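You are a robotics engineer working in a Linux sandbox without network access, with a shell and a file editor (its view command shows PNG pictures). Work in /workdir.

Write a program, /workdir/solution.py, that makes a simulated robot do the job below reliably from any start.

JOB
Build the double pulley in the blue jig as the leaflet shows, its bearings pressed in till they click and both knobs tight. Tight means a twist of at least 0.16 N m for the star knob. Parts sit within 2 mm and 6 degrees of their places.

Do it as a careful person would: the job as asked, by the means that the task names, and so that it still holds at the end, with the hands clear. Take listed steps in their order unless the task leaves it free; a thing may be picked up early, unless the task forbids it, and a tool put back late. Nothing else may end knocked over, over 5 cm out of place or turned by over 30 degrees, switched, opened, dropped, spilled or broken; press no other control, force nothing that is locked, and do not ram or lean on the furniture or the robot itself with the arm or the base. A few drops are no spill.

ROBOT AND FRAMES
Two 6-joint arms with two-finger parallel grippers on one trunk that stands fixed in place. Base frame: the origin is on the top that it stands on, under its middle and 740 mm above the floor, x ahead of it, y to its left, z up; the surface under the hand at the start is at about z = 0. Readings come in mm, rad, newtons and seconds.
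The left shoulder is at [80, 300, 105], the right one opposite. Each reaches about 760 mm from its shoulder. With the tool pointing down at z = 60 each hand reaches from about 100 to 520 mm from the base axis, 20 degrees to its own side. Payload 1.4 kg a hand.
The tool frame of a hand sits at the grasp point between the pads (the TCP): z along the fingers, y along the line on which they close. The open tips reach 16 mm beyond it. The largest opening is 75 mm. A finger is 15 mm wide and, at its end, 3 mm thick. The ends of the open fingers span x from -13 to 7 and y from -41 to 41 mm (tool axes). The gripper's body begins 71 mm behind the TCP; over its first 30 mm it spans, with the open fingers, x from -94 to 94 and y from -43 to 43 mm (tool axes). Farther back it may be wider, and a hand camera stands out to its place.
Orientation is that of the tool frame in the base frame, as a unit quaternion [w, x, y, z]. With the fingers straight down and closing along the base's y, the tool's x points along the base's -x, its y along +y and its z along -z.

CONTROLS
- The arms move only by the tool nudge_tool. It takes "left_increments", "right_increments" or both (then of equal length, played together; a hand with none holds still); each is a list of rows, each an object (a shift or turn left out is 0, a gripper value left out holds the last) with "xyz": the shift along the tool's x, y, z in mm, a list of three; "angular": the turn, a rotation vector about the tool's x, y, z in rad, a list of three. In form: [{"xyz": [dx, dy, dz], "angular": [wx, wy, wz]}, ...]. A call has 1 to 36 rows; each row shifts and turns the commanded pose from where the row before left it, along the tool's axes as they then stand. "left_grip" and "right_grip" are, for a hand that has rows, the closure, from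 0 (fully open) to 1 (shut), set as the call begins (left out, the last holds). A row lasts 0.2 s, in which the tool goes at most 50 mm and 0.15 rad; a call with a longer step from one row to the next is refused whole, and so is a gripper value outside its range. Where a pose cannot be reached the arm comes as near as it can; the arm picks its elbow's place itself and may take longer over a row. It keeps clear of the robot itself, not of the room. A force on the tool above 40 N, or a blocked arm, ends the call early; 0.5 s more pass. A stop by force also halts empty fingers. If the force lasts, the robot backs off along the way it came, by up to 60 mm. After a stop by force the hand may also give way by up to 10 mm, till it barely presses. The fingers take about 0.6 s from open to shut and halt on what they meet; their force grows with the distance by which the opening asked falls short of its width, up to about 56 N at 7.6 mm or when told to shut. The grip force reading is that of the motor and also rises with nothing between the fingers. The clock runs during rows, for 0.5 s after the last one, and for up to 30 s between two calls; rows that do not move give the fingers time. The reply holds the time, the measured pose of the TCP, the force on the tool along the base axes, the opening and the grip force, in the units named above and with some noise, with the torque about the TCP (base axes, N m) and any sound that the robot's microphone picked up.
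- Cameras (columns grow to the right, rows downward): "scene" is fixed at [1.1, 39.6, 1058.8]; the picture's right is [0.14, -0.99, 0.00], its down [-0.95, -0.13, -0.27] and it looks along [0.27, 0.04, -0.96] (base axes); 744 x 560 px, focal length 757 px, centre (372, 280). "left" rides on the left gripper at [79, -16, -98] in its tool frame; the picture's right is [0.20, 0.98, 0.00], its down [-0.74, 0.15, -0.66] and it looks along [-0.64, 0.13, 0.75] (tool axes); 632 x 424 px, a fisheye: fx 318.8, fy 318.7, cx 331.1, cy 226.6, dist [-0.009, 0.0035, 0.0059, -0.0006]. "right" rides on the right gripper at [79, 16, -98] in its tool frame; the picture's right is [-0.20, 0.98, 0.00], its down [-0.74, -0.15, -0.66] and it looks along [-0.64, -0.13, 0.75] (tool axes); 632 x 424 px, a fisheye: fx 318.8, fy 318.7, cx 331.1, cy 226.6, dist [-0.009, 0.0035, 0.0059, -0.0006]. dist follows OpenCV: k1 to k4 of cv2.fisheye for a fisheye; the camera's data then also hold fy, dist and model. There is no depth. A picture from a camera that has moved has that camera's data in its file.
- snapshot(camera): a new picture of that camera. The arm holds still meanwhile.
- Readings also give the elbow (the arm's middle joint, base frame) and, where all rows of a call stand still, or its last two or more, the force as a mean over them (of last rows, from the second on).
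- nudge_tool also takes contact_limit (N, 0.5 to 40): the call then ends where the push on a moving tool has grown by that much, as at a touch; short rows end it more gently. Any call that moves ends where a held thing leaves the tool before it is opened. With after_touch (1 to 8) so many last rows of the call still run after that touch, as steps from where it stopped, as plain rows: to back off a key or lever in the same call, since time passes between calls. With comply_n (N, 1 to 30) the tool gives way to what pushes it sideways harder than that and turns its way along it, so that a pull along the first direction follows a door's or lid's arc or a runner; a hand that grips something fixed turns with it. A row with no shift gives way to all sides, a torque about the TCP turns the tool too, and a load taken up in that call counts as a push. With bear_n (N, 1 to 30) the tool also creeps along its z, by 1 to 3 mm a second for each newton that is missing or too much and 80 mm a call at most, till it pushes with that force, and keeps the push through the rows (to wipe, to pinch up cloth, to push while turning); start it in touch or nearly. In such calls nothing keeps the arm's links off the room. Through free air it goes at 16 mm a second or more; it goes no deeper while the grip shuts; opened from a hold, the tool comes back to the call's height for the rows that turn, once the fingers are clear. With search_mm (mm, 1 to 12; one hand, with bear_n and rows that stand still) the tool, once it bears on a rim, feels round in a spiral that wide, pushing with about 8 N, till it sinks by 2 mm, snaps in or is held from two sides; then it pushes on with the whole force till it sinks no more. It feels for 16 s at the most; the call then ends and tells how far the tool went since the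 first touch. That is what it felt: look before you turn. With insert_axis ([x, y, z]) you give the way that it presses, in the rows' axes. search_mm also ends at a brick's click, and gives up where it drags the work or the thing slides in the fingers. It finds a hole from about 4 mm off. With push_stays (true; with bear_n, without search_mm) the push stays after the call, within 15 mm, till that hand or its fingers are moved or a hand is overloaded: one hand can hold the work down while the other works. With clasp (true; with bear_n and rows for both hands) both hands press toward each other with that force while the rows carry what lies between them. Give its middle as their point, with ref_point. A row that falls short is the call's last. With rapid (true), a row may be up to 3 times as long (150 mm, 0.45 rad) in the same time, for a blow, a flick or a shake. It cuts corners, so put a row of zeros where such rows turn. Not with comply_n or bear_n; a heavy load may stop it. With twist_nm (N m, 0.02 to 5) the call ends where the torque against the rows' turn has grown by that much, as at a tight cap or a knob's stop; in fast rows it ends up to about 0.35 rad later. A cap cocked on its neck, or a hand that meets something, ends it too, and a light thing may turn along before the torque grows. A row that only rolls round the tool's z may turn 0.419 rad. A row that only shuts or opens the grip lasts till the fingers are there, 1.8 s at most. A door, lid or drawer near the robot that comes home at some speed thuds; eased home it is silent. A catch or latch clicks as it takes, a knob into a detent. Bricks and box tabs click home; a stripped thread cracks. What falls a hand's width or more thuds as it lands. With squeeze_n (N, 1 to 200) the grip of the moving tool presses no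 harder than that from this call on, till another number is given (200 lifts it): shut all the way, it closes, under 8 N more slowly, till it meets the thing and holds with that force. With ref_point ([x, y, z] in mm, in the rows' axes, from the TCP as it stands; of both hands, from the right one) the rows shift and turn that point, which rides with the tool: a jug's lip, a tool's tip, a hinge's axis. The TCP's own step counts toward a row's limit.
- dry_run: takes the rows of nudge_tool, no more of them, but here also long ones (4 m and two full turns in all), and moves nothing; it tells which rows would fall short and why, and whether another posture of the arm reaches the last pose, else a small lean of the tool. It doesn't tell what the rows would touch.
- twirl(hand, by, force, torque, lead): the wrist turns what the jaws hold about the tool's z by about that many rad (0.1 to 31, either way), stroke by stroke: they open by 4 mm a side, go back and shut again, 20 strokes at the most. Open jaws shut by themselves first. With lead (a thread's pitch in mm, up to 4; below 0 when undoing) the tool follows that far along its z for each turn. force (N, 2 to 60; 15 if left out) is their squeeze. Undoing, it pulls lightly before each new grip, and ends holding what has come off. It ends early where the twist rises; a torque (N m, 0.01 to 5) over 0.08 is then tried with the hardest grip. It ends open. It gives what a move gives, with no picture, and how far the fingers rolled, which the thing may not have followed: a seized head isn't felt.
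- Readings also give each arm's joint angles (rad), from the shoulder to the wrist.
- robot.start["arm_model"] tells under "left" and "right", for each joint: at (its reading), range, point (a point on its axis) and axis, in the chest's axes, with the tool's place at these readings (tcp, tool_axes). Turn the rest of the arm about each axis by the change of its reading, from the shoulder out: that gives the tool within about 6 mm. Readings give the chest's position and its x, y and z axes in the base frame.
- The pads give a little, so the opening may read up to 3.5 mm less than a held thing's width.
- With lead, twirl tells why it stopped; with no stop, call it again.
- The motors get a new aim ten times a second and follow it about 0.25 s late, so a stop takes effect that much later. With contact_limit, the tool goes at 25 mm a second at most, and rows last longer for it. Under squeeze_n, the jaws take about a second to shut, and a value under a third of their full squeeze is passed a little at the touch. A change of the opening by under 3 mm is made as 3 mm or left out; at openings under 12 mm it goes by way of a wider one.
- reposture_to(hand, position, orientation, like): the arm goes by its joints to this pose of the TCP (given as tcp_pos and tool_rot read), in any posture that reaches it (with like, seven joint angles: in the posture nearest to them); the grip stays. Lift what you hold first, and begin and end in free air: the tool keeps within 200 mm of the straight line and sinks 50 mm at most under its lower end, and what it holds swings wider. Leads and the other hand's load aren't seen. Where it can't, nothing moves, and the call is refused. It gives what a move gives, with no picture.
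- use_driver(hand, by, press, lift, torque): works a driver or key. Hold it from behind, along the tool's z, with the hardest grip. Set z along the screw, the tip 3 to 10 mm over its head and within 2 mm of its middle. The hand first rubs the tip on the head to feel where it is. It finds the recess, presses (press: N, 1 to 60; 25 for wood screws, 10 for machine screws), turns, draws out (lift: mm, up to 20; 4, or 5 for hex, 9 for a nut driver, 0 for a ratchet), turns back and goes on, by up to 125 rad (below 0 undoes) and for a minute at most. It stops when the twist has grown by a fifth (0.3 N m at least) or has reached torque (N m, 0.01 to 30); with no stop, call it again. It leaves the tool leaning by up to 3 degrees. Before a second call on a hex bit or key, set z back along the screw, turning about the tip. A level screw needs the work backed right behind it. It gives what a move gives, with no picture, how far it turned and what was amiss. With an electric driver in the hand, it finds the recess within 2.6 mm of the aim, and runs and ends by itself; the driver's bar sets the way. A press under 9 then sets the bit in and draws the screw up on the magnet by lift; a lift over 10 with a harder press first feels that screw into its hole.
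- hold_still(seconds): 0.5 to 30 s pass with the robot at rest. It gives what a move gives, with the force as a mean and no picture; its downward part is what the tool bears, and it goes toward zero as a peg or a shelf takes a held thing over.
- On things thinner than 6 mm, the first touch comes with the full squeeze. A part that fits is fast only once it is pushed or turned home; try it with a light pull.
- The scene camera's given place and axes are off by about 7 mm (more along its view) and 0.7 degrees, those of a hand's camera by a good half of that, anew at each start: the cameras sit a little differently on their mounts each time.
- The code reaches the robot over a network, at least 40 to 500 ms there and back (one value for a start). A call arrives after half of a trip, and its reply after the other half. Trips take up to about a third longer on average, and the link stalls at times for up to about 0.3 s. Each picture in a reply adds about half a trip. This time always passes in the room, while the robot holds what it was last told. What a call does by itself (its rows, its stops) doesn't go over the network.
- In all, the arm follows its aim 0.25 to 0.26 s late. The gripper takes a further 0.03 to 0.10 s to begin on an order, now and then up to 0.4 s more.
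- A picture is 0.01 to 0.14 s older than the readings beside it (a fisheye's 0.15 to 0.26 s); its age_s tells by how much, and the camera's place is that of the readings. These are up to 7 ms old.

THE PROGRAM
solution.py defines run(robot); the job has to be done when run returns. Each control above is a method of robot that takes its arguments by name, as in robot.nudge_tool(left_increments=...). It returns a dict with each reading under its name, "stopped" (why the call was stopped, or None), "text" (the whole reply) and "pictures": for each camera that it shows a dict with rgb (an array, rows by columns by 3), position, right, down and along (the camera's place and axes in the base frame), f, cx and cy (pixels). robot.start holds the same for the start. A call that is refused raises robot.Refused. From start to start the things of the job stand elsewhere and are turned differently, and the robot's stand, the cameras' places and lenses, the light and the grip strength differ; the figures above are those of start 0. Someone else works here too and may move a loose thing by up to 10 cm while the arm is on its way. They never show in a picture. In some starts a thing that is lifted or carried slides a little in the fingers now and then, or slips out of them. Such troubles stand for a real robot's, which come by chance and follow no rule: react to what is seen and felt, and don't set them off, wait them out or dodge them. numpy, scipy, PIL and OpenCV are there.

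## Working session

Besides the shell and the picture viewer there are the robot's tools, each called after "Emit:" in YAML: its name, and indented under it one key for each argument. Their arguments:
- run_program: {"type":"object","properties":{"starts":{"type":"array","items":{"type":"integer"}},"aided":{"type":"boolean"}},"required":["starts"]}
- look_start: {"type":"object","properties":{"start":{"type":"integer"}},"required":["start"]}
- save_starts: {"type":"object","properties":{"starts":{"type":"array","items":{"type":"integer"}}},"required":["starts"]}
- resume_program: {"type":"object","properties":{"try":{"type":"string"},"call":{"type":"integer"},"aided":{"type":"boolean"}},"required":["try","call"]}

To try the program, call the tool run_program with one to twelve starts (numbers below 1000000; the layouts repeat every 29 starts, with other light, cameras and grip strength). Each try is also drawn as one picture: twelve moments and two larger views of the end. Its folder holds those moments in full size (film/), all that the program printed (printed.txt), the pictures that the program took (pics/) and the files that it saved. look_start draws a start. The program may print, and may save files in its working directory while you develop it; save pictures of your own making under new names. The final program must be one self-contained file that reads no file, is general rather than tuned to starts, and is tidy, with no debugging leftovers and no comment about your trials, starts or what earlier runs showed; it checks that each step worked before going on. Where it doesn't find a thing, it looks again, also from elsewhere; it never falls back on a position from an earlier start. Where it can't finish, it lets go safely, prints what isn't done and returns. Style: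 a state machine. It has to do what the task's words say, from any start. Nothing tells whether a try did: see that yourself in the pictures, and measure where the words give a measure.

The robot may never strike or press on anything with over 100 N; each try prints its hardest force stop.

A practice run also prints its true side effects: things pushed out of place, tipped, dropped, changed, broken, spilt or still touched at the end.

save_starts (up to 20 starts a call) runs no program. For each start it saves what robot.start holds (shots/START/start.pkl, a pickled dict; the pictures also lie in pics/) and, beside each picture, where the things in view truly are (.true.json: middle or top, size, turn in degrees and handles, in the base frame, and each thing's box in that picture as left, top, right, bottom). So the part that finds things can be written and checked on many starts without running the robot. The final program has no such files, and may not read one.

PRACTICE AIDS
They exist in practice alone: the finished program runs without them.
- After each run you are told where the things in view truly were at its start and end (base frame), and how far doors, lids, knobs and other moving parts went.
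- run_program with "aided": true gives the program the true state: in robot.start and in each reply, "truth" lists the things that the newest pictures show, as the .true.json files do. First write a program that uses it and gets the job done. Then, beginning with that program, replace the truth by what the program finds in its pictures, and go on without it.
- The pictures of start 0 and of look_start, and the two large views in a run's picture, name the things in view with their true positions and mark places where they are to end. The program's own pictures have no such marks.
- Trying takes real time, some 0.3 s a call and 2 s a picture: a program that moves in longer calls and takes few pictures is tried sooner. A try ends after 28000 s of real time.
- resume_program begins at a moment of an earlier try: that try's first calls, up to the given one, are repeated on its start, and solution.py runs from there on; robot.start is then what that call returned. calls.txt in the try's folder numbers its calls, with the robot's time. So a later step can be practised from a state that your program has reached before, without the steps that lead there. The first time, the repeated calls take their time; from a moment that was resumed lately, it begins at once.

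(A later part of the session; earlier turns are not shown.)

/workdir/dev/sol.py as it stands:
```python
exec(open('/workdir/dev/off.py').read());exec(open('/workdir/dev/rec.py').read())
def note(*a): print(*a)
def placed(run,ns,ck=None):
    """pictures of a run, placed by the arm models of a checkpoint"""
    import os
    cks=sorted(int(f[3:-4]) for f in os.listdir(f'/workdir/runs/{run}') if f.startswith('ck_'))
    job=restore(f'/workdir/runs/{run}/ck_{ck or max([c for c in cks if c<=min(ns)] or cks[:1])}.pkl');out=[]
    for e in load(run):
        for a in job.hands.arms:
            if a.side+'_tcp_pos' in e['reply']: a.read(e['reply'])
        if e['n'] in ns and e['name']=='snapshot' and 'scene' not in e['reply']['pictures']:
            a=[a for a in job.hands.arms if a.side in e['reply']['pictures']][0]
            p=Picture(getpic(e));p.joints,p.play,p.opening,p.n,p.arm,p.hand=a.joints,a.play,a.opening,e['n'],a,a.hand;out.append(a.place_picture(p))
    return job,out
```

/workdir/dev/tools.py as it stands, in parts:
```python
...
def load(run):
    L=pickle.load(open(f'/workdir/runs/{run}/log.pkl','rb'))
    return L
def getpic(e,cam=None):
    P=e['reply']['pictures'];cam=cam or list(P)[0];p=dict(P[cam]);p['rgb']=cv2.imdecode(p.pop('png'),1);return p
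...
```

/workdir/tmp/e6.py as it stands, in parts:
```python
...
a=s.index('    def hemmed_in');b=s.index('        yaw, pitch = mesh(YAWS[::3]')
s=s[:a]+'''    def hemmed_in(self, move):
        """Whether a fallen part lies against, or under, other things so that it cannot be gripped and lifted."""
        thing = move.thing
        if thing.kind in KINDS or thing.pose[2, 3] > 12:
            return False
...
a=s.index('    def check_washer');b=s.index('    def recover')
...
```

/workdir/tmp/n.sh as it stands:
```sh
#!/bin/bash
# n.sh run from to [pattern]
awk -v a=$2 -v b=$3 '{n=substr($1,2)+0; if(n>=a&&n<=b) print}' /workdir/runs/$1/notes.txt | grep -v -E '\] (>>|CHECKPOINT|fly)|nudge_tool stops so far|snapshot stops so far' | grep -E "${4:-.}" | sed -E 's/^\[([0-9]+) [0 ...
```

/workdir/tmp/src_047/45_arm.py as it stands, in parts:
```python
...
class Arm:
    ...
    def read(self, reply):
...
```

Emit:
run_program:
  starts: [348,349,351,353,354,356,357,358]
  aided: true

```text
start 348: the program ran to its end; ended at 1010 s after 630 calls; force stops 0; side effects: none; picture: runs/057_start348/film.png
truly, at the start (base frame, mm): side plate middle [230.0, 337.0, 18.0], turned -96.0 degrees; side plate middle [320.0, 328.0, 18.0], turned -96.0 degrees; axle bolt middle [249.0, 55.0, 26.0], turned -92.0 degrees; flanged bush middle [433.0, 69.0, 5.0], turned 40.0 degrees; pulley wheel middle [149.0, -153.0, 8.0], turned 150.0 degrees; spacer middle [341.0, -191.0, 4.0], turned 0.0 degrees; washer middle [294.0, -293.0, 17.0], turned -104.0 degrees; axle bolt middle [204.0, 12.0, 26.0], turned 99.0 degrees; flanged bush middle [441.0, 179.0, 5.0], turned 34.0 degrees; pulley wheel middle [433.0, -302.0, 8.0], turned 25.0 degrees; spacer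 middle [200.0, -82.0, 4.0], turned 4.0 degrees; washer middle [344.0, -306.0, 17.0], turned -104.0 degrees; ball bearing middle [257.0, -6.0, 5.0], turned -35.0 degrees; star knob middle [209.0, 121.0, 11.0], turned -172.0 degrees; ball bearing middle [399.0, -145.0, 5.0], turned 36.0 degrees; star knob middle [407.0, -29.0, 11.0], turned -101.0 degrees
truly, at the end (base frame, mm): side plate middle [362.0, -4.0, 14.0], turned -64.0 degrees; side plate middle [91.0, 112.0, 2.0], turned -44.0 degrees; axle bolt middle [299.0, 64.0, 18.0], turned -86.0 degrees; flanged bush middle [433.0, 69.0, 5.0], turned 40.0 degrees; pulley wheel middle [149.0, -153.0, 8.0], turned 150.0 degrees; spacer middle [341.0, -191.0, 4.0], turned 0.0 degrees; washer middle [294.0, -293.0, 17.0], turned -104.0 degrees; axle bolt middle [302.0, -26.0, 18.0], turned -76.0 degrees; flanged bush middle [441.0, 179.0, 5.0], turned 34.0 degrees; pulley wheel middle [433.0, -302.0, 8.0], turned 25.0 degrees; spacer middle [200.0, -82.0, 4.0], turned 4.0 degrees; washer middle [344.0, -306.0, 17.0], turned -104.0 degrees; ball bearing middle [257.0, -6.0, 5.0], turned -35.0 degrees; star knob middle [209.0, 121.0, 11.0], turned -172.0 degrees; ball bearing middle [399.0, -145.0, 5.0], turned 36.0 degrees; star knob middle [434.0, -36.0, 11.0], turned -95.0 degrees
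Not done: side plate, flanged bush on the left, flanged bush on the ri

start 349: the program ran to its end; ended at 2545 s after 1530 calls; force stops 0; side effects: none; picture: runs/057_start349/film.png
truly, at the start (base frame, mm): side plate middle [306.0, 296.0, 18.0], turned -68.0 degrees; side plate middle [390.0, 330.0, 18.0], turned -68.0 degrees; axle bolt middle [379.0, -38.0, 26.0], turned 61.0 degrees; flanged bush middle [196.0, 208.0, 5.0], turned -122.0 degrees; pulley wheel middle [205.0, -325.0, 8.0], turned 41.0 degrees; spacer middle [482.0, -235.0, 4.0], turned 130.0 degrees; washer middle [253.0, -235.0, 17.0], turned -93.0 degrees; axle bolt middle [260.0, 6.0, 26.0], turned -178.0 degrees; flanged bush middle [464.0, 48.0, 5.0], turned -72.0 degrees; pulley wheel middle [382.0, -296.0, 8.0], turned -71.0 degrees; spacer middle [74.0, -61.0, 4.0], turned 41.0 degrees; washer middle [305.0, -238.0, 17.0], turned -93.0 degrees; ball bearing middle [306.0, -148.0, 5.0], turned -16.0 degrees; star knob middle [433.0, -76.0, 11.0], turned -73.0 degrees; ball bearing middle [293.0, 160.0, 5.0], turned -111.0 degrees; star knob middle [194.0, -19.0, 11.0], turned -80.0 degrees
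truly, at the end (base frame, mm): side plate middle [328.0, 25.0, 18.0], turned -90.0 degrees; side plate middle [401.0, 92.0, 2.0], turned -89.0 degrees; axle bolt middle [328.0, -15.0, 36.0], turned 90.0 degrees; pulley wheel middle [328.0, -15.0, 30.0], turned -53.0 degrees; spacer middle [328.0, -15.0, 43.0], turned 128.0 degrees; washer middle [253.0, -235.0, 17.0], turned -93.0 degrees; axle bolt middle [327.0, 65.0, 36.0], turned 30.0 degrees; pulley wheel middle [328.0, 65.0, 30.0], turned -9.0 degrees; spacer middle [328.0, 65.0, 43.0], turned 29.0 degrees; washer middle [305.0, -238.0, 17.0], turned -93.0 degrees; ball bearing middle [328.0, -15.0, 34.0], turned -45.0 degrees; star knob middle [433.0, -76.0, 11.0], turned -73.0 degrees; ball bearing middle [328.0, 65.0, 34.0], turned -138.0 degrees; star knob middle [194.0, -19.0, 11.0], turned -80.0 degrees; plate rest middle [348.0, 313.0, 8.0], turned -68.0 degrees; washer pegs middle [279.0, -236.0, 10.0], turned -93.0 degrees
Setback: the fingers met something over the side plate
Setback: the fingers met something over the side plate
Setback: the fingers met something over the side plate
Setback: the fingers met something over the side plate
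Setback: the fingers met something over the side plate
Not done: side plate, washer on the left, washer on the right, star kn

start 351: the program ran to its end; ended at 1623 s after 1056 calls; force stops 0; side effects: none; picture: runs/057_start351/film.png
truly, at the start (base frame, mm): side plate middle [240.0, 281.0, 18.0], turned -78.0 degrees; side plate middle [328.0, 299.0, 18.0], turned -78.0 degrees; axle bolt middle [436.0, 256.0, 26.0], turned 149.0 degrees; flanged bush middle [281.0, 62.0, 5.0], turned -56.0 degrees; pulley wheel middle [232.0, -375.0, 8.0], turned 103.0 degrees; spacer middle [222.0, -26.0, 4.0], turned 94.0 degrees; washer middle [419.0, -466.0, 17.0], turned -72.0 degrees; axle bolt middle [464.0, -136.0, 26.0], turned 115.0 degrees; flanged bush middle [450.0, 189.0, 5.0], turned -170.0 degrees; pulley wheel middle [438.0, 65.0, 8.0], turned 175.0 degrees; spacer middle [123.0, -203.0, 4.0], turned 45.0 degrees; washer middle [469.0, -450.0, 17.0], turned -72.0 degrees; ball bearing middle [219.0, 32.0, 5.0], turned -65.0 degrees; star knob middle [104.0, 71.0, 11.0], turned 24.0 degrees; ball bearing middle [300.0, -374.0, 5.0], turned 4.0 degrees; star knob middle [274.0, -258.0, 11.0], turned 92.0 degrees
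truly, at the end (base frame, mm): side plate middle [328.0, -75.0, 18.0], turned -91.0 degrees; side plate middle [325.0, -95.0, 63.0], turned -100.0 degrees; pulley wheel middle [328.0, -115.0, 30.0], turned 45.0 degrees; washer middle [419.0, -466.0, 17.0], turned -72.0 degrees; axle bolt middle [328.0, -115.0, 36.0], turned 90.0 degrees; pulley wheel middle [329.0, -35.0, 30.0], turned 168.0 degrees; spacer middle [328.0, -115.0, 43.0], turned 45.0 degrees; washer middle [469.0, -450.0, 17.0], turned -72.0 degrees; star knob middle [104.0, 71.0, 11.0], turned 24.0 degrees; star knob middle [274.0, -258.0, 11.0], turned 92.0 degrees; plate rest middle [284.0, 290.0, 8.0], turned -78.0 degrees; washer pegs middle [444.0, -458.0, 10.0], turned -72.0 degrees; hex key middle [548.0, -435.0, 3.0], turned -115.0 degrees; pencil middle [538.0, 445.0, 4.0], turned -75.0 degrees; tape measure middle [638.0, -405.0, 33.0], turned -70.0 degrees; notebook middle [608.0, 275.0, 7.0], turned -84.0 degrees
Setback: the fingers met something over the side plate
Not done: axle bolt on the right, side plate, flanged bush on the righ

start 353: the program ran to its end; ended at 1146 s after 737 calls; force stops 0; side effects: none; picture: runs/057_start353/film.png
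truly, at the start (base frame, mm): side plate middle [295.0, 577.0, 18.0], turned -79.0 degrees; side plate middle [383.0, 594.0, 18.0], turned -79.0 degrees; axle bolt middle [115.0, 474.0, 26.0], turned -169.0 degrees; flanged bush middle [313.0, 466.0, 5.0], turned -30.0 degrees; pulley wheel middle [180.0, -82.0, 8.0], turned -87.0 degrees; spacer middle [298.0, -68.0, 4.0], turned 19.0 degrees; washer middle [303.0, -133.0, 17.0], turned -104.0 degrees; flanged bush middle [422.0, 419.0, 5.0], turned -22.0 degrees; pulley wheel middle [82.0, 112.0, 8.0], turned -37.0 degrees; spacer middle [412.0, -112.0, 4.0], turned -135.0 degrees; washer middle [353.0, -146.0, 17.0], turned -104.0 degrees; ball bearing middle [317.0, -6.0, 5.0], turned 140.0 degrees; star knob middle [264.0, 288.0, 11.0], turned 9.0 degrees; ball bearing middle [297.0, 86.0, 5.0], turned -95.0 degrees; star knob middle [228.0, 212.0, 11.0], turned 170.0 degrees; enamel mug middle [568.0, -305.0, 40.0], turned 50.0 degrees
truly, at the end (base frame, mm): side plate middle [256.0, 223.0, 7.0], turned -83.0 degrees; side plate middle [329.0, 225.0, 18.0], turned -90.0 degrees; pulley wheel middle [329.0, 265.0, 30.0], turned -64.0 degrees; spacer middle [328.0, 266.0, 43.0], turned 20.0 degrees; washer middle [303.0, -133.0, 17.0], turned -104.0 degrees; axle bolt middle [329.0, 185.0, 36.0], turned 30.0 degrees; pulley wheel middle [329.0, 185.0, 30.0], turned -35.0 degrees; spacer middle [329.0, 185.0, 43.0], turned -110.0 degrees; washer middle [353.0, -146.0, 17.0], turned -104.0 degrees; ball bearing middle [329.0, 185.0, 34.0], turned 132.0 degrees; star knob middle [265.0, 325.0, 11.0], turned 21.0 degrees; ball bearing middle [329.0, 265.0, 34.0], turned -78.0 degrees; star knob middle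 [122.0, 236.0, 11.0], turned 102.0 degrees; washer pegs middle [328.0, -139.0, 10.0], turned -104.0 degrees; plate rest middle [339.0, 585.0, 8.0], turned -79.0 degrees; pulley leaflet middle [601.0, 223.0, 133.0], turned -87.0 degrees
Setback: the ball bearing does not show under the hand
Not done: side plate, washer on the left, washer on the right, star kn

start 354: the program ran to its end; ended at 1623 s after 1148 calls; force stops 0; side effects: none; picture: runs/057_start354/film.png
truly, at the start (base frame, mm): side plate middle [347.0, 312.0, 18.0], turned -88.0 degrees; side plate middle [437.0, 315.0, 18.0], turned -88.0 degrees; axle bolt middle [432.0, -40.0, 26.0], turned 48.0 degrees; flanged bush middle [413.0, 166.0, 5.0], turned -156.0 degrees; pulley wheel middle [421.0, 30.0, 8.0], turned 61.0 degrees; spacer middle [518.0, -253.0, 4.0], turned -165.0 degrees; washer middle [322.0, -274.0, 17.0], turned -83.0 degrees; axle bolt middle [233.0, 55.0, 26.0], turned -48.0 degrees; flanged bush middle [202.0, 169.0, 5.0], turned -55.0 degrees; pulley wheel middle [218.0, -380.0, 8.0], turned 14.0 degrees; spacer middle [294.0, -165.0, 4.0], turned -18.0 degrees; washer middle [373.0, -267.0, 17.0], turned -83.0 degrees; ball bearing middle [397.0, -412.0, 5.0], turned 62.0 degrees; star knob middle [85.0, 102.0, 11.0], turned 144.0 degrees; ball bearing middle [310.0, -392.0, 5.0], turned 49.0 degrees; star knob middle [325.0, 174.0, 11.0], turned -154.0 degrees
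truly, at the end (base frame, mm): side plate middle [378.0, 37.0, 10.0], turned -86.0 degrees; side plate middle [156.0, -103.0, 2.0], turned -1.0 degrees; axle bolt middle [328.0, -15.0, 36.0], turned 32.0 degrees; flanged bush middle [425.0, 229.0, 5.0], turned -152.0 degrees; pulley wheel middle [457.0, 78.0, 8.0], turned 62.0 degrees; spacer middle [518.0, -253.0, 4.0], turned -165.0 degrees; washer middle [322.0, -274.0, 17.0], turned -83.0 degrees; axle bolt middle [276.0, 61.0, 12.0], turned -93.0 degrees; flanged bush middle [202.0, 169.0, 5.0], turned -55.0 degrees; pulley wheel middle [218.0, -380.0, 8.0], turned 14.0 degrees; spacer middle [294.0, -165.0, 4.0], turned -18.0 degrees; washer middle [373.0, -267.0, 17.0], turned -83.0 degrees; ball bearing middle [397.0, -412.0, 5.0], turned 62.0 degrees; star knob middle [85.0, 102.0, 11.0], turned 144.0 degrees; ball bearing middle [310.0, -392.0, 5.0], turned 49.0 degrees; star knob middle [322.0, 181.0, 11.0], turned -148.0 degrees
Setback: the fingers met something over the side plate
Not done: side plate, flanged bush on the left, flanged bush on the ri

start 356: the program ran to its end; ended at 920 s after 503 calls; force stops 0; side effects: none; picture: runs/057_start356/film.png
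truly, at the start (base frame, mm): side plate middle [236.0, 299.0, 18.0], turned -88.0 degrees; side plate middle [326.0, 302.0, 18.0], turned -88.0 degrees; axle bolt middle [189.0, 198.0, 26.0], turned 76.0 degrees; flanged bush middle [173.0, -38.0, 5.0], turned -79.0 degrees; pulley wheel middle [40.0, -106.0, 8.0], turned 94.0 degrees; spacer middle [254.0, -382.0, 4.0], turned -14.0 degrees; washer middle [247.0, -320.0, 17.0], turned -89.0 degrees; axle bolt middle [323.0, 137.0, 26.0], turned -42.0 degrees; flanged bush middle [381.0, 400.0, 5.0], turned -7.0 degrees; pulley wheel middle [190.0, -115.0, 8.0], turned -58.0 degrees; spacer middle [439.0, 44.0, 4.0], turned -16.0 degrees; washer middle [299.0, -320.0, 17.0], turned -89.0 degrees; ball bearing middle [387.0, -215.0, 5.0], turned -76.0 degrees; star knob middle [370.0, 66.0, 11.0], turned -82.0 degrees; ball bearing middle [168.0, -293.0, 5.0], turned -28.0 degrees; star knob middle [375.0, -334.0, 11.0], turned 47.0 degrees
truly, at the end (base frame, mm): side plate middle [357.0, -488.0, 2.0], turned 48.0 degrees; side plate middle [326.0, 302.0, 18.0], turned -88.0 degrees; axle bolt middle [328.0, -47.0, 13.0], turned 138.0 degrees; flanged bush middle [137.0, -40.0, 5.0], turned -76.0 degrees; pulley wheel middle [40.0, -106.0, 8.0], turned 94.0 degrees; spacer middle [254.0, -382.0, 4.0], turned -14.0 degrees; washer middle [247.0, -320.0, 17.0], turned -89.0 degrees; axle bolt middle [301.0, 28.0, 19.0], turned -16.0 degrees; flanged bush middle [381.0, 400.0, 5.0], turned -7.0 degrees; pulley wheel middle [190.0, -115.0, 8.0], turned -58.0 degrees; spacer middle [439.0, 44.0, 4.0], turned -16.0 degrees; washer middle [299.0, -320.0, 17.0], turned -89.0 degrees; ball bearing middle [387.0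, -215.0, 5.0], turned -76.0 degrees; star knob middle [370.0, 66.0, 11.0], turned -82.0 degrees; ball bearing middle [168.0, -293.0, 5.0], turned -28.0 degrees; star knob middle [375.0, -334.0, 11.0], turned 47.0 degrees
Not done: axle bolt on the left, axle bolt on the right, side plate, f

start 357: the program ran to its end; ended at 1545 s after 1159 calls; force stops 0; side effects: none; picture: runs/057_start357/film.png
truly, at the start (base frame, mm): side plate middle [177.0, 199.0, 18.0], turned -68.0 degrees; side plate middle [260.0, 234.0, 18.0], turned -68.0 degrees; axle bolt middle [229.0, -165.0, 26.0], turned 117.0 degrees; flanged bush middle [374.0, 192.0, 5.0], turned -18.0 degrees; pulley wheel middle [233.0, -270.0, 8.0], turned -177.0 degrees; spacer middle [421.0, -138.0, 4.0], turned 118.0 degrees; washer middle [204.0, -470.0, 17.0], turned -67.0 degrees; axle bolt middle [416.0, 101.0, 26.0], turned 80.0 degrees; flanged bush middle [435.0, -83.0, 5.0], turned -141.0 degrees; pulley wheel middle [209.0, 19.0, 8.0], turned 171.0 degrees; spacer middle [297.0, -296.0, 4.0], turned -84.0 degrees; washer middle [252.0, -450.0, 17.0], turned -67.0 degrees; ball bearing middle [360.0, -227.0, 5.0], turned -52.0 degrees; star knob middle [405.0, 30.0, 11.0], turned -176.0 degrees; ball bearing middle [414.0, -329.0, 5.0], turned -168.0 degrees; star knob middle [431.0, -264.0, 11.0], turned -75.0 degrees
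truly, at the end (base frame, mm): side plate middle [328.0, -75.0, 48.0], turned -90.0 degrees; side plate middle [328.0, -75.0, 18.0], turned -89.0 degrees; axle bolt middle [328.0, -35.0, 36.0], turned 150.0 degrees; pulley wheel middle [329.0, -115.0, 30.0], turned 174.0 degrees; spacer middle [328.0, -34.0, 42.0], turned 129.0 degrees; washer middle [204.0, -470.0, 17.0], turned -67.0 degrees; axle bolt middle [328.0, -115.0, 36.0], turned -29.0 degrees; pulley wheel middle [328.0, -34.0, 30.0], turned -156.0 degrees; spacer middle [328.0, -115.0, 42.0], turned -90.0 degrees; washer middle [252.0, -450.0, 17.0], turned -67.0 degrees; ball bearing middle [328.0, -34.0, 34.0], turned -43.0 degrees; star knob middle [490.0, 117.0, 11.0], turned 58.0 degrees; ball bearing middle [329.0, -115.0, 34.0], turned -167.0 degrees; star knob middle [431.0, -264.0, 11.0], turned -75.0 degrees; plate rest middle [218.0, 217.0, 8.0], turned -68.0 degrees; pulley leaflet middle [599.0, -72.0, 133.0], turned -92.0 degrees
reached 12 after 8 drops

start 358: the program ran to its end; ended at 2471 s after 1502 calls; force stops 0; side effects: none; picture: runs/057_start358/film.png
truly, at the start (base frame, mm): side plate middle [294.0, 376.0, 18.0], turned -60.0 degrees; side plate middle [372.0, 421.0, 18.0], turned -60.0 degrees; axle bolt middle [461.0, 416.0, 26.0], turned -145.0 degrees; flanged bush middle [427.0, 108.0, 5.0], turned 161.0 degrees; pulley wheel middle [141.0, -179.0, 8.0], turned 4.0 degrees; spacer middle [464.0, -203.0, 4.0], turned -41.0 degrees; washer middle [194.0, -345.0, 17.0], turned -62.0 degrees; axle bolt middle [205.0, 81.0, 26.0], turned 100.0 degrees; flanged bush middle [251.0, 199.0, 5.0], turned -38.0 degrees; pulley wheel middle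 [374.0, 186.0, 8.0], turned -72.0 degrees; spacer middle [170.0, -42.0, 4.0], turned 163.0 degrees; washer middle [240.0, -321.0, 17.0], turned -62.0 degrees; ball bearing middle [367.0, -286.0, 5.0], turned 139.0 degrees; star knob middle [422.0, 11.0, 11.0], turned -55.0 degrees; ball bearing middle [161.0, -97.0, 5.0], turned -149.0 degrees; star knob middle [445.0, -87.0, 11.0], turned -160.0 degrees
truly, at the end (base frame, mm): side plate middle [329.0, 25.0, 18.0], turned -90.0 degrees; side plate middle [328.0, 24.0, 48.0], turned -90.0 degrees; axle bolt middle [328.0, -15.0, 36.0], turned -150.0 degrees; pulley wheel middle [329.0, -15.0, 30.0], turned -65.0 degrees; washer middle [194.0, -345.0, 17.0], turned -62.0 degrees; axle bolt middle [328.0, 65.0, 36.0], turned 89.0 degrees; pulley wheel middle [328.0, 65.0, 30.0], turned -84.0 degrees; washer middle [240.0, -321.0, 17.0], turned -62.0 degrees; star knob middle [491.0, 0.0, 11.0], turned -71.0 degrees; star knob middle [462.0, -101.0, 11.0], turned -163.0 degrees; washer pegs middle [217.0, -333.0, 10.0], turned -62.0 degrees; pulley leaflet middle [603.0, 53.0, 133.0], turned -89.0 degrees; hex key middle [548.0, -335.0, 3.0], turned -115.0 degrees; enamel mug middle [568.0, -505.0, 40.0], turned 50.0 degrees; plate rest middle [333.0, 398.0, 8.0], turned -60.0 degrees; tape measure middle [638.0, -305.0, 33.0], turned -70.0 degrees
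Setback: the side plate does not show under the hand
Setback: the right hand does not reach the seat in this grip
Setback: the grip on the side plate is 0 mm wide
reached 12 after 8 drops
```

```bash
cd /workdir && cp tmp/final_056.py solution.py; for s in 348 349 351 353 354 356; do n=$(grep INJECT runs/057_start$s/notes.txt | tail -1 | sed -E 's/^\[([0-9]+).*/\1/'); echo "== $s drops $(grep -c INJECT runs/057_start$s/notes.txt) last $n"; W=140 tmp/n.sh 057_start$s $n 9999 'DO |SETBACK|DROP|way out|SEATED|spot|felt' | uniq -f1 | head -17; done
```

```text
== 348 drops 2 last 161
164 SETBACK the side plate slipped out of the left hand 
164 DROP side plate [326.1 25.7 89.1 ] <362,-4 z-1-29 y-64 t14> <320,328 z16-19 y-96 t0>
167 SEATED? side plate 0.0 [0.0 0.0 -2.6] <362,-4 z-1-29 y-64 t14>
169 SEATED? side plate 0.0 [0.0 0.0 -5.3] <362,-4 z-1-29 y-64 t14>
171 SEATED? side plate 0.0 [0.0 0.0 7.4] <362,-4 z-1-29 y-64 t14>
173 SEATED? axle bolt on the left 0.1 [-0.2 0.0 -5.7] <299,64 z2-35 y-86 t104>
175 SEATED? axle bolt on the left 0.2 [0.0 0.1 -5.7] <299,64 z2-35 y-86 t104>
177 SEATED? axle bolt on the left 0.2 [-0.0 0.1 -5.4] <299,64 z2-35 y-86 t104>
179 SEATED? axle bolt on the right 0.2 [0.1 -0.3 4.0] <302,-26 z1-36 y-76 t101>
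181 SEATED? axle bolt on the right 0.1 [0.0 -0.1 9.0] <302,-26 z1-36 y-76 t101>
183 SEATED? axle bolt on the right 0.1 [0.0 0.0 9.2] <302,-26 z1-36 y-76 t101>
183 DO side plate left 15.7 True [343.2 -11.2] 0.0 pitch 0.6
185 DO side plate left 14.7 True [342.8 -10.8] 0.0 pitch 0.4
187 DO side plate right 15.6 True [342.6 -11.4] 0.0 pitch 0.5
190 DO side plate left 2.5 True [322.6 323.8] 0.0 pitch 0.0
201 spot 9.0 [380. 500.]
214 SEATED? axle bolt on the left 0.0 [0.0 0.0 -2. ] <299,64 z2-35 y-86 t104>
== 349 drops 6 last 1347
1350 SETBACK the side plate slipped out of the left hand 
1350 DROP side plate [377.4 65.6 89.7] <328,25 z16-19 y-90 t0> <390,88 z0-16 y-85 t11>
1353 SEATED? side plate 0.0 [-0.0 0.0 -1.5] <328,25 z16-19 y-90 t0>
1355 SEATED? side plate 0.1 [-0.6 0.2 -2.8] <328,25 z16-19 y-90 t0>
1357 SEATED? side plate 0.0 [-0.0 0. 5.1] <328,25 z16-19 y-90 t0>
1359 SEATED? spacer on the right 0.4 [0.1 0.3 5.3] <328,-15 z39-47 y128 t0>
1361 SEATED? spacer on the left 0.4 [-0.3 -0.2 0.4] <328,65 z39-47 y29 t0>
1361 DO side plate left 19.6 False [387.0 81.2 ] 0.0 pitch 0.2
1363 way out [49.0 9.7 0. ] 0.4 0.0
1384 DO side plate left 0.5 False [427.5 96.2] 0.0 pitch 0.3
1386 DO side plate left 19.6 False [391.9 84.3] 0.0 pitch 0.2
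1388 way out [49.0 9.7 0. ] 0.4 0.0
1409 DO side plate left 1.9 False [434.3 95.4] 0.0 pitch 0.2
1411 DO side plate right 12.6 False [393. 84.0] 0.0 pitch 0.5
1414 way out [49.0 -9.7 0. ] 0.4 0.0
1435 DO side plate left 1.9 False [437.9 71.0] 0.0 pitch 0.3
1437 DO side plate left 1.6 False [395.3 82.9] 0.0 pitch 0.2
== 351 drops 6 last 918
921 SETBACK the side plate slipped out of the right hand 
921 DROP side plate [315.7 -108.7 89.8] <328,-75 z16-19 y-91 t180> <325,-95 z61-65 y-100 t0>
924 SEATED? side plate 0.1 [-0.5 -0.0 -0.7 ] <325,-95 z61-65 y-100 t0>
926 SEATED? side plate 0.0 [-0.2 -0.0 1.4] <325,-95 z61-65 y-100 t0>
928 SEATED? side plate 0.0 [-0.1 0.0 7.2 ] <325,-95 z61-65 y-100 t0>
930 SEATED? spacer on the right 0.0 [0. -0. 0.] <328,-115 z38-47 y45 t0>
932 SEATED? spacer on the right 0.0 [0. 0. 0.] <328,-115 z38-47 y45 t0>
934 SEATED? spacer on the right 0.0 [0. 0. -0.] <328,-115 z38-47 y45 t0>
936 SEATED? spacer on the left 0.0 [0. -0. -0.] <329,-35 z39-47 y122 t0>
938 SEATED? spacer on the left 0.0 [0. -0. 0.] <329,-35 z39-47 y122 t0>
942 SEATED? ball bearing on the right 0.0 [0. -0. -0.] <328,-115 z28-39 y5 t0>
944 SEATED? ball bearing on the right 0.0 [0. 0. -0.] <328,-115 z28-39 y5 t0>
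946 SEATED? ball bearing on the right 0.0 [-0.0 -0.2 -0.6 ] <328,-115 z28-39 y5 t0>
948 SEATED? ball bearing on the left 0.0 [0. -0. -0.] <329,-35 z28-39 y-18 t0>
950 SEATED? ball bearing on the left 0.0 [0.0 -0.0 -2.1] <329,-35 z28-39 y-18 t0>
952 SEATED? ball bearing on the left 0.0 [0.0 -0. -1.7] <329,-35 z28-39 y-18 t0>
954 SEATED? pulley wheel on the right 0.2 [0.3 -0.1 -1.3] <328,-115 z22-38 y45 t0>
== 353 drops 3 last 638
641 SETBACK the side plate slipped out of the left hand 
641 DROP side plate [333.2 224.1 88.5] <257,223 z-1-14 y-83 t171> <329,225 z16-19 y-90 t180>
644 SEATED? side plate 0.1 [0.8 0.4 -1.4] <329,225 z16-19 y-90 t180>
646 SEATED? side plate 0.0 [0.2 0.7 -6.0] <329,225 z16-19 y-90 t180>
648 SEATED? side plate 0.0 [0. -0. -0.] <329,225 z16-19 y-90 t180>
650 SEATED? spacer on the left 0.5 [-0.3 0.9 -0.2] <328,266 z39-47 y20 t0>
652 SEATED? spacer on the right 0.5 [0.1 0.6 0.3] <329,185 z39-47 y-110 t0>
652 DO side plate left 19.4 False [276. 219.3] 0.0 pitch 0.0
654 way out [-24.5 -4.8 0. ] 19.4 0.0
== 354 drops 3 last 480
483 SETBACK the side plate slipped out of the left hand 
483 DROP side plate [369.0 21.3 90.0] <378,39 z0-19 y-83 t14> <410,155 z0-6 y-106 t1>
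486 SEATED? side plate 0.0 [0.0 0.1 6.3] <378,39 z0-19 y-83 t14>
488 SEATED? side plate 0.0 [0.0 0.0 0.2] <378,39 z0-19 y-83 t14>
490 SEATED? side plate 0.0 [0. -0. -0.] <378,39 z0-19 y-83 t14>
492 SEATED? axle bolt on the right 0.5 [0.2 0.0 -2.1] <328,-15 z10-61 y32 t0>
494 SEATED? axle bolt on the left 0.0 [0. 0. 0.] <276,61 z-8-32 y-93 t108>
496 SEATED? axle bolt on the left 0.0 [-0.0 0.1 -0. ] <276,61 z-8-32 y-93 t108>
498 SEATED? axle bolt on the left 0.0 [0.0 -0.1 0. ] <276,61 z-8-32 y-93 t108>
498 DO side plate left 1.5 False [413.5 144.6] 0.0 pitch 0.1
511 spot 2.0 [160. -120.]
523 SEATED? axle bolt on the right 0.8 [-0.2 0.0 0.0] <328,-15 z10-61 y32 t0>
525 SEATED? axle bolt on the left 0.0 [-0. 0. -0.] <276,61 z-8-32 y-93 t108>
527 SEATED? axle bolt on the left 0.0 [0.0 -0.1 -0. ] <276,61 z-8-32 y-93 t108>
529 SEATED? axle bolt on the left 0.0 [0. -0. -0.] <276,61 z-8-32 y-93 t108>
529 DO side plate left 0.4 False [160. -120.] 0.0 pitch 0.0
543 spot 1.0 [160. -120.]
== 356 drops 2 last 333
336 SETBACK the side plate slipped out of the left hand 
336 DROP side plate [255.6 -39.2 88.3] <262,-54 z10-34 y-93 t23> <326,302 z16-19 y-88 t0>
339 SEATED? side plate 0.0 [0.0 -0.0 3.4] <262,-54 z10-34 y-93 t23>
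341 SEATED? side plate 0.0 [-0.0 -0.0 7.3] <262,-54 z10-34 y-93 t23>
343 SEATED? side plate 0.0 [0.0 0.0 7.9] <262,-54 z10-34 y-93 t23>
346 SEATED? axle bolt on the right 0.1 [0. 0.0 8.6] <302,-63 z6-43 y85 t77>
348 SEATED? axle bolt on the right 0.0 [-0.3 0.1 3.5] <302,-63 z6-43 y85 t77>
350 SEATED? axle bolt on the right 0.0 [0. -0. 0.] <302,-63 z6-43 y85 t77>
352 SEATED? axle bolt on the left 0.0 [0.2 -0.0 0.0] <301,29 z4-34 y75 t100>
354 SEATED? axle bolt on the left 0.0 [0.0 0.0 8.9] <301,29 z4-34 y75 t100>
356 SEATED? axle bolt on the left 0.0 [0.0 -0.1 -1.1] <301,29 z4-34 y75 t100>
356 DO side plate right 4.3 True [250.2 -61.2] 0.0 pitch 0.1
370 spot 1.2 [340. -500.]
383 SEATED? axle bolt on the right 0.0 [0.1 0.0 -0.1] <306,-61 z1-36 y112 t103>
385 SEATED? axle bolt on the right 0.1 [0.1 -0.3 6.9 ] <306,-61 z1-36 y112 t103>
387 SEATED? axle bolt on the right 0.1 [-0.1 0.3 -2.0] <306,-61 z1-36 y112 t103>
389 SEATED? axle bolt on the left 0.1 [-0.1 0.1 4.9] <301,29 z4-34 y75 t100>
```

```bash
cd /workdir && W=130 tmp/n.sh 057_start348 183 400 'DO |SETBACK|DROP|way out|spot|look_at|fallen' | head -24; echo; W=130 tmp/n.sh 057_start354 483 700 'DO |SETBACK|way out|look_at|fallen' | head -20; echo;  W=130 tmp/n.sh 057_start356 383 700 'DO |SETBACK|way out|look_at|fallen' | head -12; echo; W=130 tmp/n.sh 057_start353 652 800 'DO |SETBACK|way out|look_at|fallen|drag' | head -22; echo;  W=130 tmp/n.sh 057_start349 1361 1387 'DO |SETBACK|way out|look_at|drag' | head -22;  W=130 tmp/n.sh 057_start349 1437 1500 'DO |SETBACK|way out|look_at' | head -22
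cat > tmp/t31.py <<'E'
exec(open('/workdir/dev/sol.py').read())
ims=[]
for run,ns in (('057_start348',(167,185)),('057_start354',(486,525)),('057_start356',(383,389)),('057_start353',(654,)),('057_start349',(1363,)),('057_start351',(926,))):
    for e in load(run):
        if e['n'] in ns and e['name']=='snapshot': ims.append(cv2.resize(getpic(e)['rgb'],None,fx=.65,fy=.65)[...,::-1])
cv2.imwrite('/workdir/tmp/a.png',np.vstack([np.hstack(ims[i:i+3]) for i in (0,3,6)]))
E
python3 tmp/t31.py
```

```text
183 DO side plate left 15.7 True [343.2 -11.2] 0.0 pitch 0.6
185 look_at side plate 0.9 [-0.3 0.4 1.0]
185 fallen side plate 0.0 [342.8 -10.8 12.1] 0.9 0.9 0.8 0.7 <362,-4 z-1-29 y-64 t14>
185 DO side plate left 14.7 True [342.8 -10.8] 0.0 pitch 0.4
187 look_at side plate 0.9 [-0.2 -0.6 -0.6]
187 fallen side plate 0.0 [342.6 -11.5 11.3 ] 0.9 0.9 0.8 0.7 <362,-4 z-1-29 y-64 t14>
187 DO side plate right 15.6 True [342.6 -11.4] 0.0 pitch 0.5
190 look_at side plate 0.9 [1.6 -1.0 -0.7 ]
190 fallen side plate 0.0 [341.4 -6.8 5.7] 0.9 0.7 0.6 0.3 <362,-4 z-1-29 y-64 t14>
190 DO side plate left 2.5 True [322.6 323.8] 0.0 pitch 0.0
193 look_at side plate 1.0 [1.0 0.0 -0.6]
195 look_at side plate 1.0 [0.3 -0.2 -0.4]
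201 spot 9.0 [380. 500.]
214 fallen side plate 0.0 [343.4 -11.6 11.4 ] 0.9 0.8 0.7 0.6 <362,-4 z-1-29 y-64 t14>
216 fallen side plate 0.0 [343.2 -11.5 11.7] 0.9 0.8 0.7 0.6 <362,-4 z-1-29 y-64 t14>
218 fallen side plate 0.0 [342.9 -11.6 11.9] 0.9 0.8 0.7 0.6 <362,-4 z-1-29 y-64 t14>
220 fallen side plate 0.0 [343.7 -12.2 12. ] 0.9 1.0 0.9 0.7 <362,-4 z-1-29 y-64 t14>
223 fallen side plate 0.0 [344.6 -11.4 11.2] 0.9 1.0 0.8 0.8 <362,-4 z-1-29 y-64 t14>
225 fallen side plate 0.0 [343.6 -10.9 11.8 ] 0.9 0.9 0.8 0.8 <362,-4 z-1-29 y-64 t14>
225 DO side plate left 6.5 True [380. 500.] 0.0 pitch 0.0
228 look_at side plate 1.0 [-1.4 1.3 -0.8]
230 look_at side plate 1.0 [0.2 -0.6 -0.0]
240 spot 9.0 [380. 500.]
254 fallen side plate 0.0 [344.0 -12.1 10.6] 0.9 0.8 0.6 0.6 <362,-4 z-1-29 y-64 t14>

483 SETBACK the side plate slipped out of the left hand 
486 fallen side plate 0.0 [380.9 27.7 8.3] 0.9 0.8 0.7 0.7 <378,39 z0-19 y-83 t14>
486 fallen side plate 0.0 [411.4 144.0 -1.3] 1.0 0.8 0.7 0.4 <410,155 z0-6 y-106 t1>
488 fallen side plate 0.0 [380.4 27.2 8.3] 0.9 0.8 0.7 0.7 <378,39 z0-19 y-83 t14>
490 fallen side plate 0.0 [381.3 26.5 7.9] 0.9 1.0 0.9 0.7 <378,39 z0-19 y-83 t14>
494 fallen side plate 0.0 [410.1 142.4 1.2 ] 1.0 0.8 0.6 0.3 <410,155 z0-6 y-106 t1>
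496 fallen side plate 0.0 [408.6 142.5 4.3 ] 1.0 0.7 0.6 0.3 <410,155 z0-6 y-106 t1>
496 fallen side plate 0.0 [386.1 24.3 0.8 ] 0.9 0.6 0.6 0.5 <378,39 z0-19 y-83 t14>
498 fallen side plate 0.0 [386.5 24.1 0.4] 0.9 0.6 0.5 0.5 <378,39 z0-19 y-83 t14>
498 DO side plate left 1.5 False [413.5 144.6] 0.0 pitch 0.1
500 look_at side plate 0.8 [-2.3 -0.5 1.0]
500 fallen side plate 0.0 [411.0 144.0 0.9] 1.0 0.8 0.7 0.6 <410,155 z0-6 y-106 t1>
500 fallen side plate 0.0 [382.1 28.1 8.3] 0.9 0.7 0.6 0.4 <378,39 z0-19 y-83 t14>
502 look_at side plate 0.9 [-0.0 0.2 -0.9]
525 fallen side plate 0.0 [381.0 24.8 7.2] 0.9 0.9 0.8 0.8 <378,37 z-1-20 y-86 t15>
527 fallen side plate 0.0 [381.4 24.8 6.7] 0.9 0.9 0.8 0.8 <378,37 z-1-20 y-86 t15>
529 fallen side plate 0.0 [380.6 24.8 6.8] 0.9 0.9 0.8 0.8 <378,37 z-1-20 y-86 t15>
529 DO side plate left 0.4 False [160. -120.] 0.0 pitch 0.0
531 look_at side plate 1.0 [-0.3 0.2 3.3]
533 look_at side plate 1.0 [-0.0 -0.3 0.1]

396 fallen axle bolt 1.6 [310.1 -71.9 5.4 ] 1.0 0.8 0.4 0.3 <306,-61 z1-36 y112 t103>
396 fallen axle bolt 1.6 [301.4 26.1 8.1 ] 1.0 0.8 0.4 0.4 <301,29 z4-34 y75 t100>
396 DO axle bolt on the left left 4.2 False [301.4 26.1 ] 1.6 pitch 0.6
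399 look_at axle bolt 0.2 [-12.0 5.2 -2.2]
399 fallen axle bolt 1.6 [305.4 -70.2 6.6] 1.0 0.9 0.4 0.4 <306,-61 z1-36 y112 t103>
402 fallen axle bolt 1.6 [301. 27.2 8.1 ] 1.0 0.9 0.4 0.4 <301,29 z4-34 y75 t100>
402 fallen axle bolt 1.6 [308.5 -72.2 5.4 ] 1.0 0.8 0.4 0.3 <306,-61 z1-36 y112 t103>
402 DO axle bolt on the left left 5.7 False [301. 27.2] 1.6 pitch 0.6
404 look_at axle bolt 0.2 [10.5 5.9 -2.1]
404 fallen axle bolt 1.6 [305.5 -69.6 8.1 ] 1.0 0.9 0.4 0.4 <306,-61 z1-36 y112 t103>
407 fallen axle bolt 1.6 [303.8 27.9 7.2 ] 1.0 0.9 0.4 0.3 <301,29 z4-34 y75 t100>
407 fallen axle bolt 1.6 [312.2 -69.4 5.1] 1.0 0.8 0.4 0.2 <306,-61 z1-36 y112 t103>

652 DO side plate left 19.4 False [276. 219.3] 0.0 pitch 0.0
654 look_at side plate 1.0 [0.3 -0.3 1.3]
654 fallen side plate 0.0 [276.3 219.0 5.7] 0.9 1.0 0.9 0.7 <257,223 z-1-14 y-83 t171>
654 way out [-24.5 -4.8 0. ] 19.4 0.0
663 drag [-1.3 -0.4 -0.7 ] 3.0 [1.5 -1.2 11.1] <257,223 z-1-14 y-83 t171>
664 drag [-2.3 -0.9 -0.6] 3.5 [1.9 -0.3 8.2] <257,223 z-1-14 y-83 t171>
665 drag [-5.1 -0.9 -0.9] 3.2 [2.5 0.4 7.5] <257,223 z-1-14 y-83 t171>
666 drag [-10.6 -1.7 -1.6] 2.8 [2.8 0. 5.6] <257,223 z-1-14 y-83 t171>
667 drag [-16.4 -2.9 -2.5] 2.5 [2.5 -0.6 5.3] <257,223 z0-14 y-83 t170>
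687 fallen side plate 0.0 [275.5 220.7 8.3] 0.9 0.9 0.8 0.3 <256,223 z0-14 y-83 t171>
703 fallen side plate 0.0 [275.7 218.5 7.2] 0.9 0.9 0.9 0.6 <256,223 z0-14 y-83 t171>
710 fallen side plate 0.0 [275.0 218.0 2.8 ] 0.9 0.8 0.7 0.4 <256,223 z0-14 y-83 t171>
719 fallen side plate 0.0 [275.4 218.2 5.0] 0.9 1.0 0.9 0.6 <256,223 z0-14 y-83 t171>

1361 DO side plate left 19.6 False [387.0 81.2 ] 0.0 pitch 0.2
1363 look_at side plate 1.0 [0.2 1.2 -0.3]
1363 way out [49.0 9.7 0. ] 0.4 0.0
1372 drag [0.6 1.6 0.4] 3.4 [-4.1 -0.1 10.3] <390,88 z0-16 y-85 t11>
1373 drag [3.7 3.3 0.2] 3.2 [-3.3 0.8 6. ] <392,90 z0-15 y-87 t11>
1374 drag [6.9 4.8 -0.3] 2.8 [-3.4 0.3 7. ] <393,90 z0-14 y-88 t11>
1375 drag [11.0 6.2 -1.3] 2.4 [-5.5 1.8 5.9] <394,91 z0-14 y-90 t11>
1376 drag [15.9 7.6 -2.3] 2.5 [-4.9 1. 5.8] <395,91 z0-14 y-90 t11>
1377 drag [20. 8.4 -2.9] 2.8 [-4.2 1.4 3.9] <395,91 z0-14 y-90 t11>
1378 drag [24.6 9.9 -3.7] 2.6 [-3.7 1.6 6.3] <395,91 z0-13 y-90 t11>
1379 drag [30.2 11.0 -5.0] 2.2 [-4.8 1.6 6.7] <395,91 z0-13 y-90 t11>
1380 drag [34.5 12.7 -5.8] 2.6 [-3.8 0.2 6.5] <396,92 z0-13 y-90 t11>
1381 drag [40.2 13.7 -7.0] 2.3 [-4.8 2.9 4.2] <396,92 z0-13 y-90 t11>
1384 DO side plate left 0.5 False [427.5 96.2] 0.0 pitch 0.3
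1386 look_at side plate 0.1 [-3.3 5.5 0.7]
1386 DO side plate left 19.6 False [391.9 84.3] 0.0 pitch 0.2
1437 look_at side plate 0.0 [0. 0. 0.]
1437 DO side plate left 1.6 False [395.3 82.9] 0.0 pitch 0.2
1439 look_at side plate 1.0 [-0.3 0.6 0.3]
1439 way out [24.5 4.8 0. ] 0.1 0.0
1455 DO side plate right 2.2 False [414.1 90.4] 0.0 pitch 0.6
1458 look_at side plate 0.2 [-4.3 -6.5 -1.3]
1458 DO side plate left 11.4 False [397.3 82.3] 0.0 pitch 0.0
1461 look_at side plate 1.0 [0.6 2.4 -0.2]
1461 DO side plate left 12.2 False [398.0 84.8] 0.0 pitch 0.4
1463 look_at side plate 1.0 [0.1 0.9 0.3]
1465 look_at side plate 0.9 [-0.0 0.1 -0.6]
1470 SETBACK the fingers met something over the side plate 
1473 DO side plate left 13.7 False [398.1 86.1] 0.0 pitch 0.4
1475 look_at side plate 1.0 [-0.1 -1.0 0.3]
1477 look_at side plate 0.9 [-0.2 0.3 -0.8]
1480 SETBACK the fingers met something over the side plate 
1483 DO side plate right 13.1 False [397.6 85.8 ] 0.0 pitch 0.4
1486 look_at side plate 1.0 [-0.6 -1.7 0.0]
1488 look_at side plate 0.9 [0.5 1.0 0.6]
1492 SETBACK the fingers met something over the side plate 
1495 DO side plate left 14.4 False [397.4 84.8 ] 0.0 pitch 0.3
1498 look_at side plate 1.0 [0.8 0.8 -0.7]
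```

View /workdir/tmp/a.png

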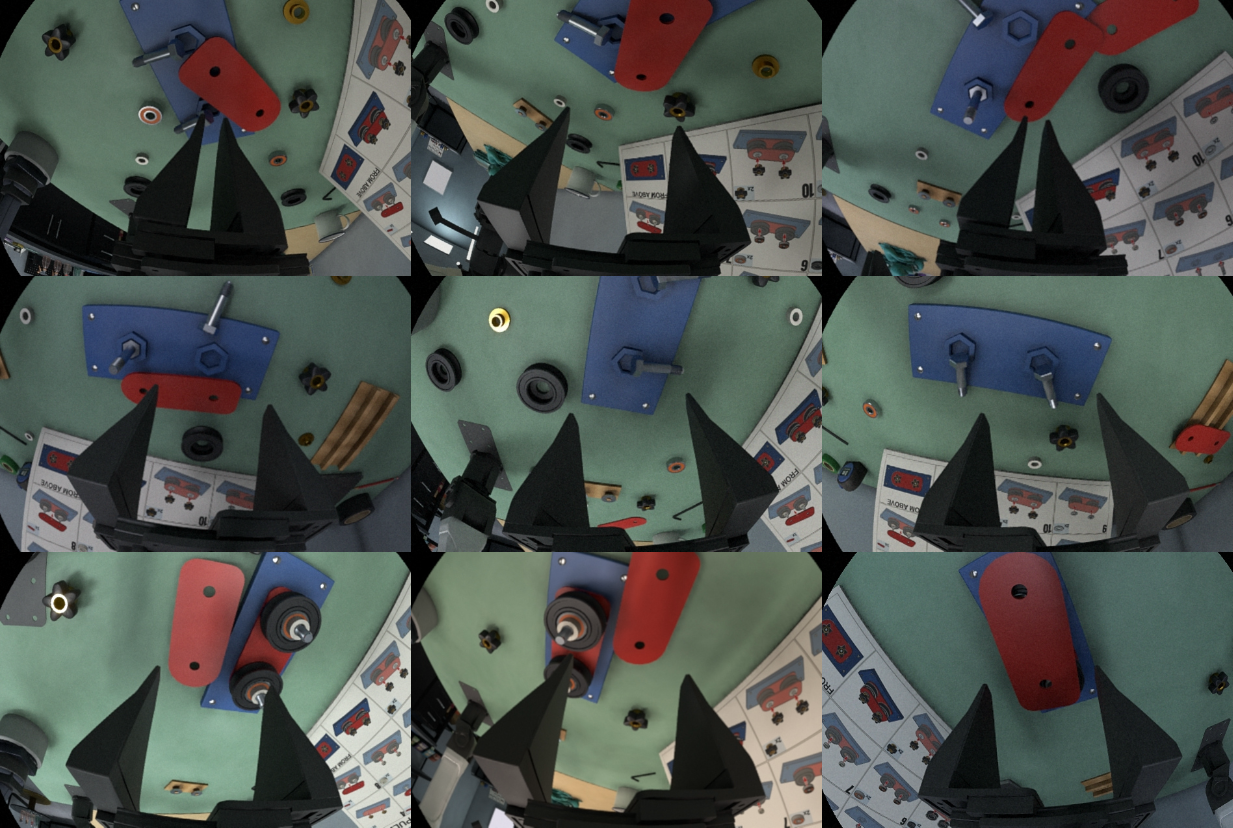

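```bash
cd /workdir && ls && wc -l src/*.py && ls runs | tail -5
```

```text
build.py
dev
final.py
pics
runs
shots
solution.py
src
start0
tmp
     7 src/00_head.py
   194 src/10_geometry.py
   273 src/20_picture.py
    41 src/25_fingers.py
    60 src/27_plan.py
    65 src/30_jig.py
   432 src/35_parts.py
    78 src/40_model.py
   226 src/45_arm.py
   255 src/50_room.py
   267 src/60_survey.py
   205 src/70_plan.py
   228 src/75_hands.py
   115 src/77_knob.py
   272 src/80_job.py
     4 src/90_run.py
  2722 total
057_start353
057_start354
057_start356
057_start357
057_start358
```

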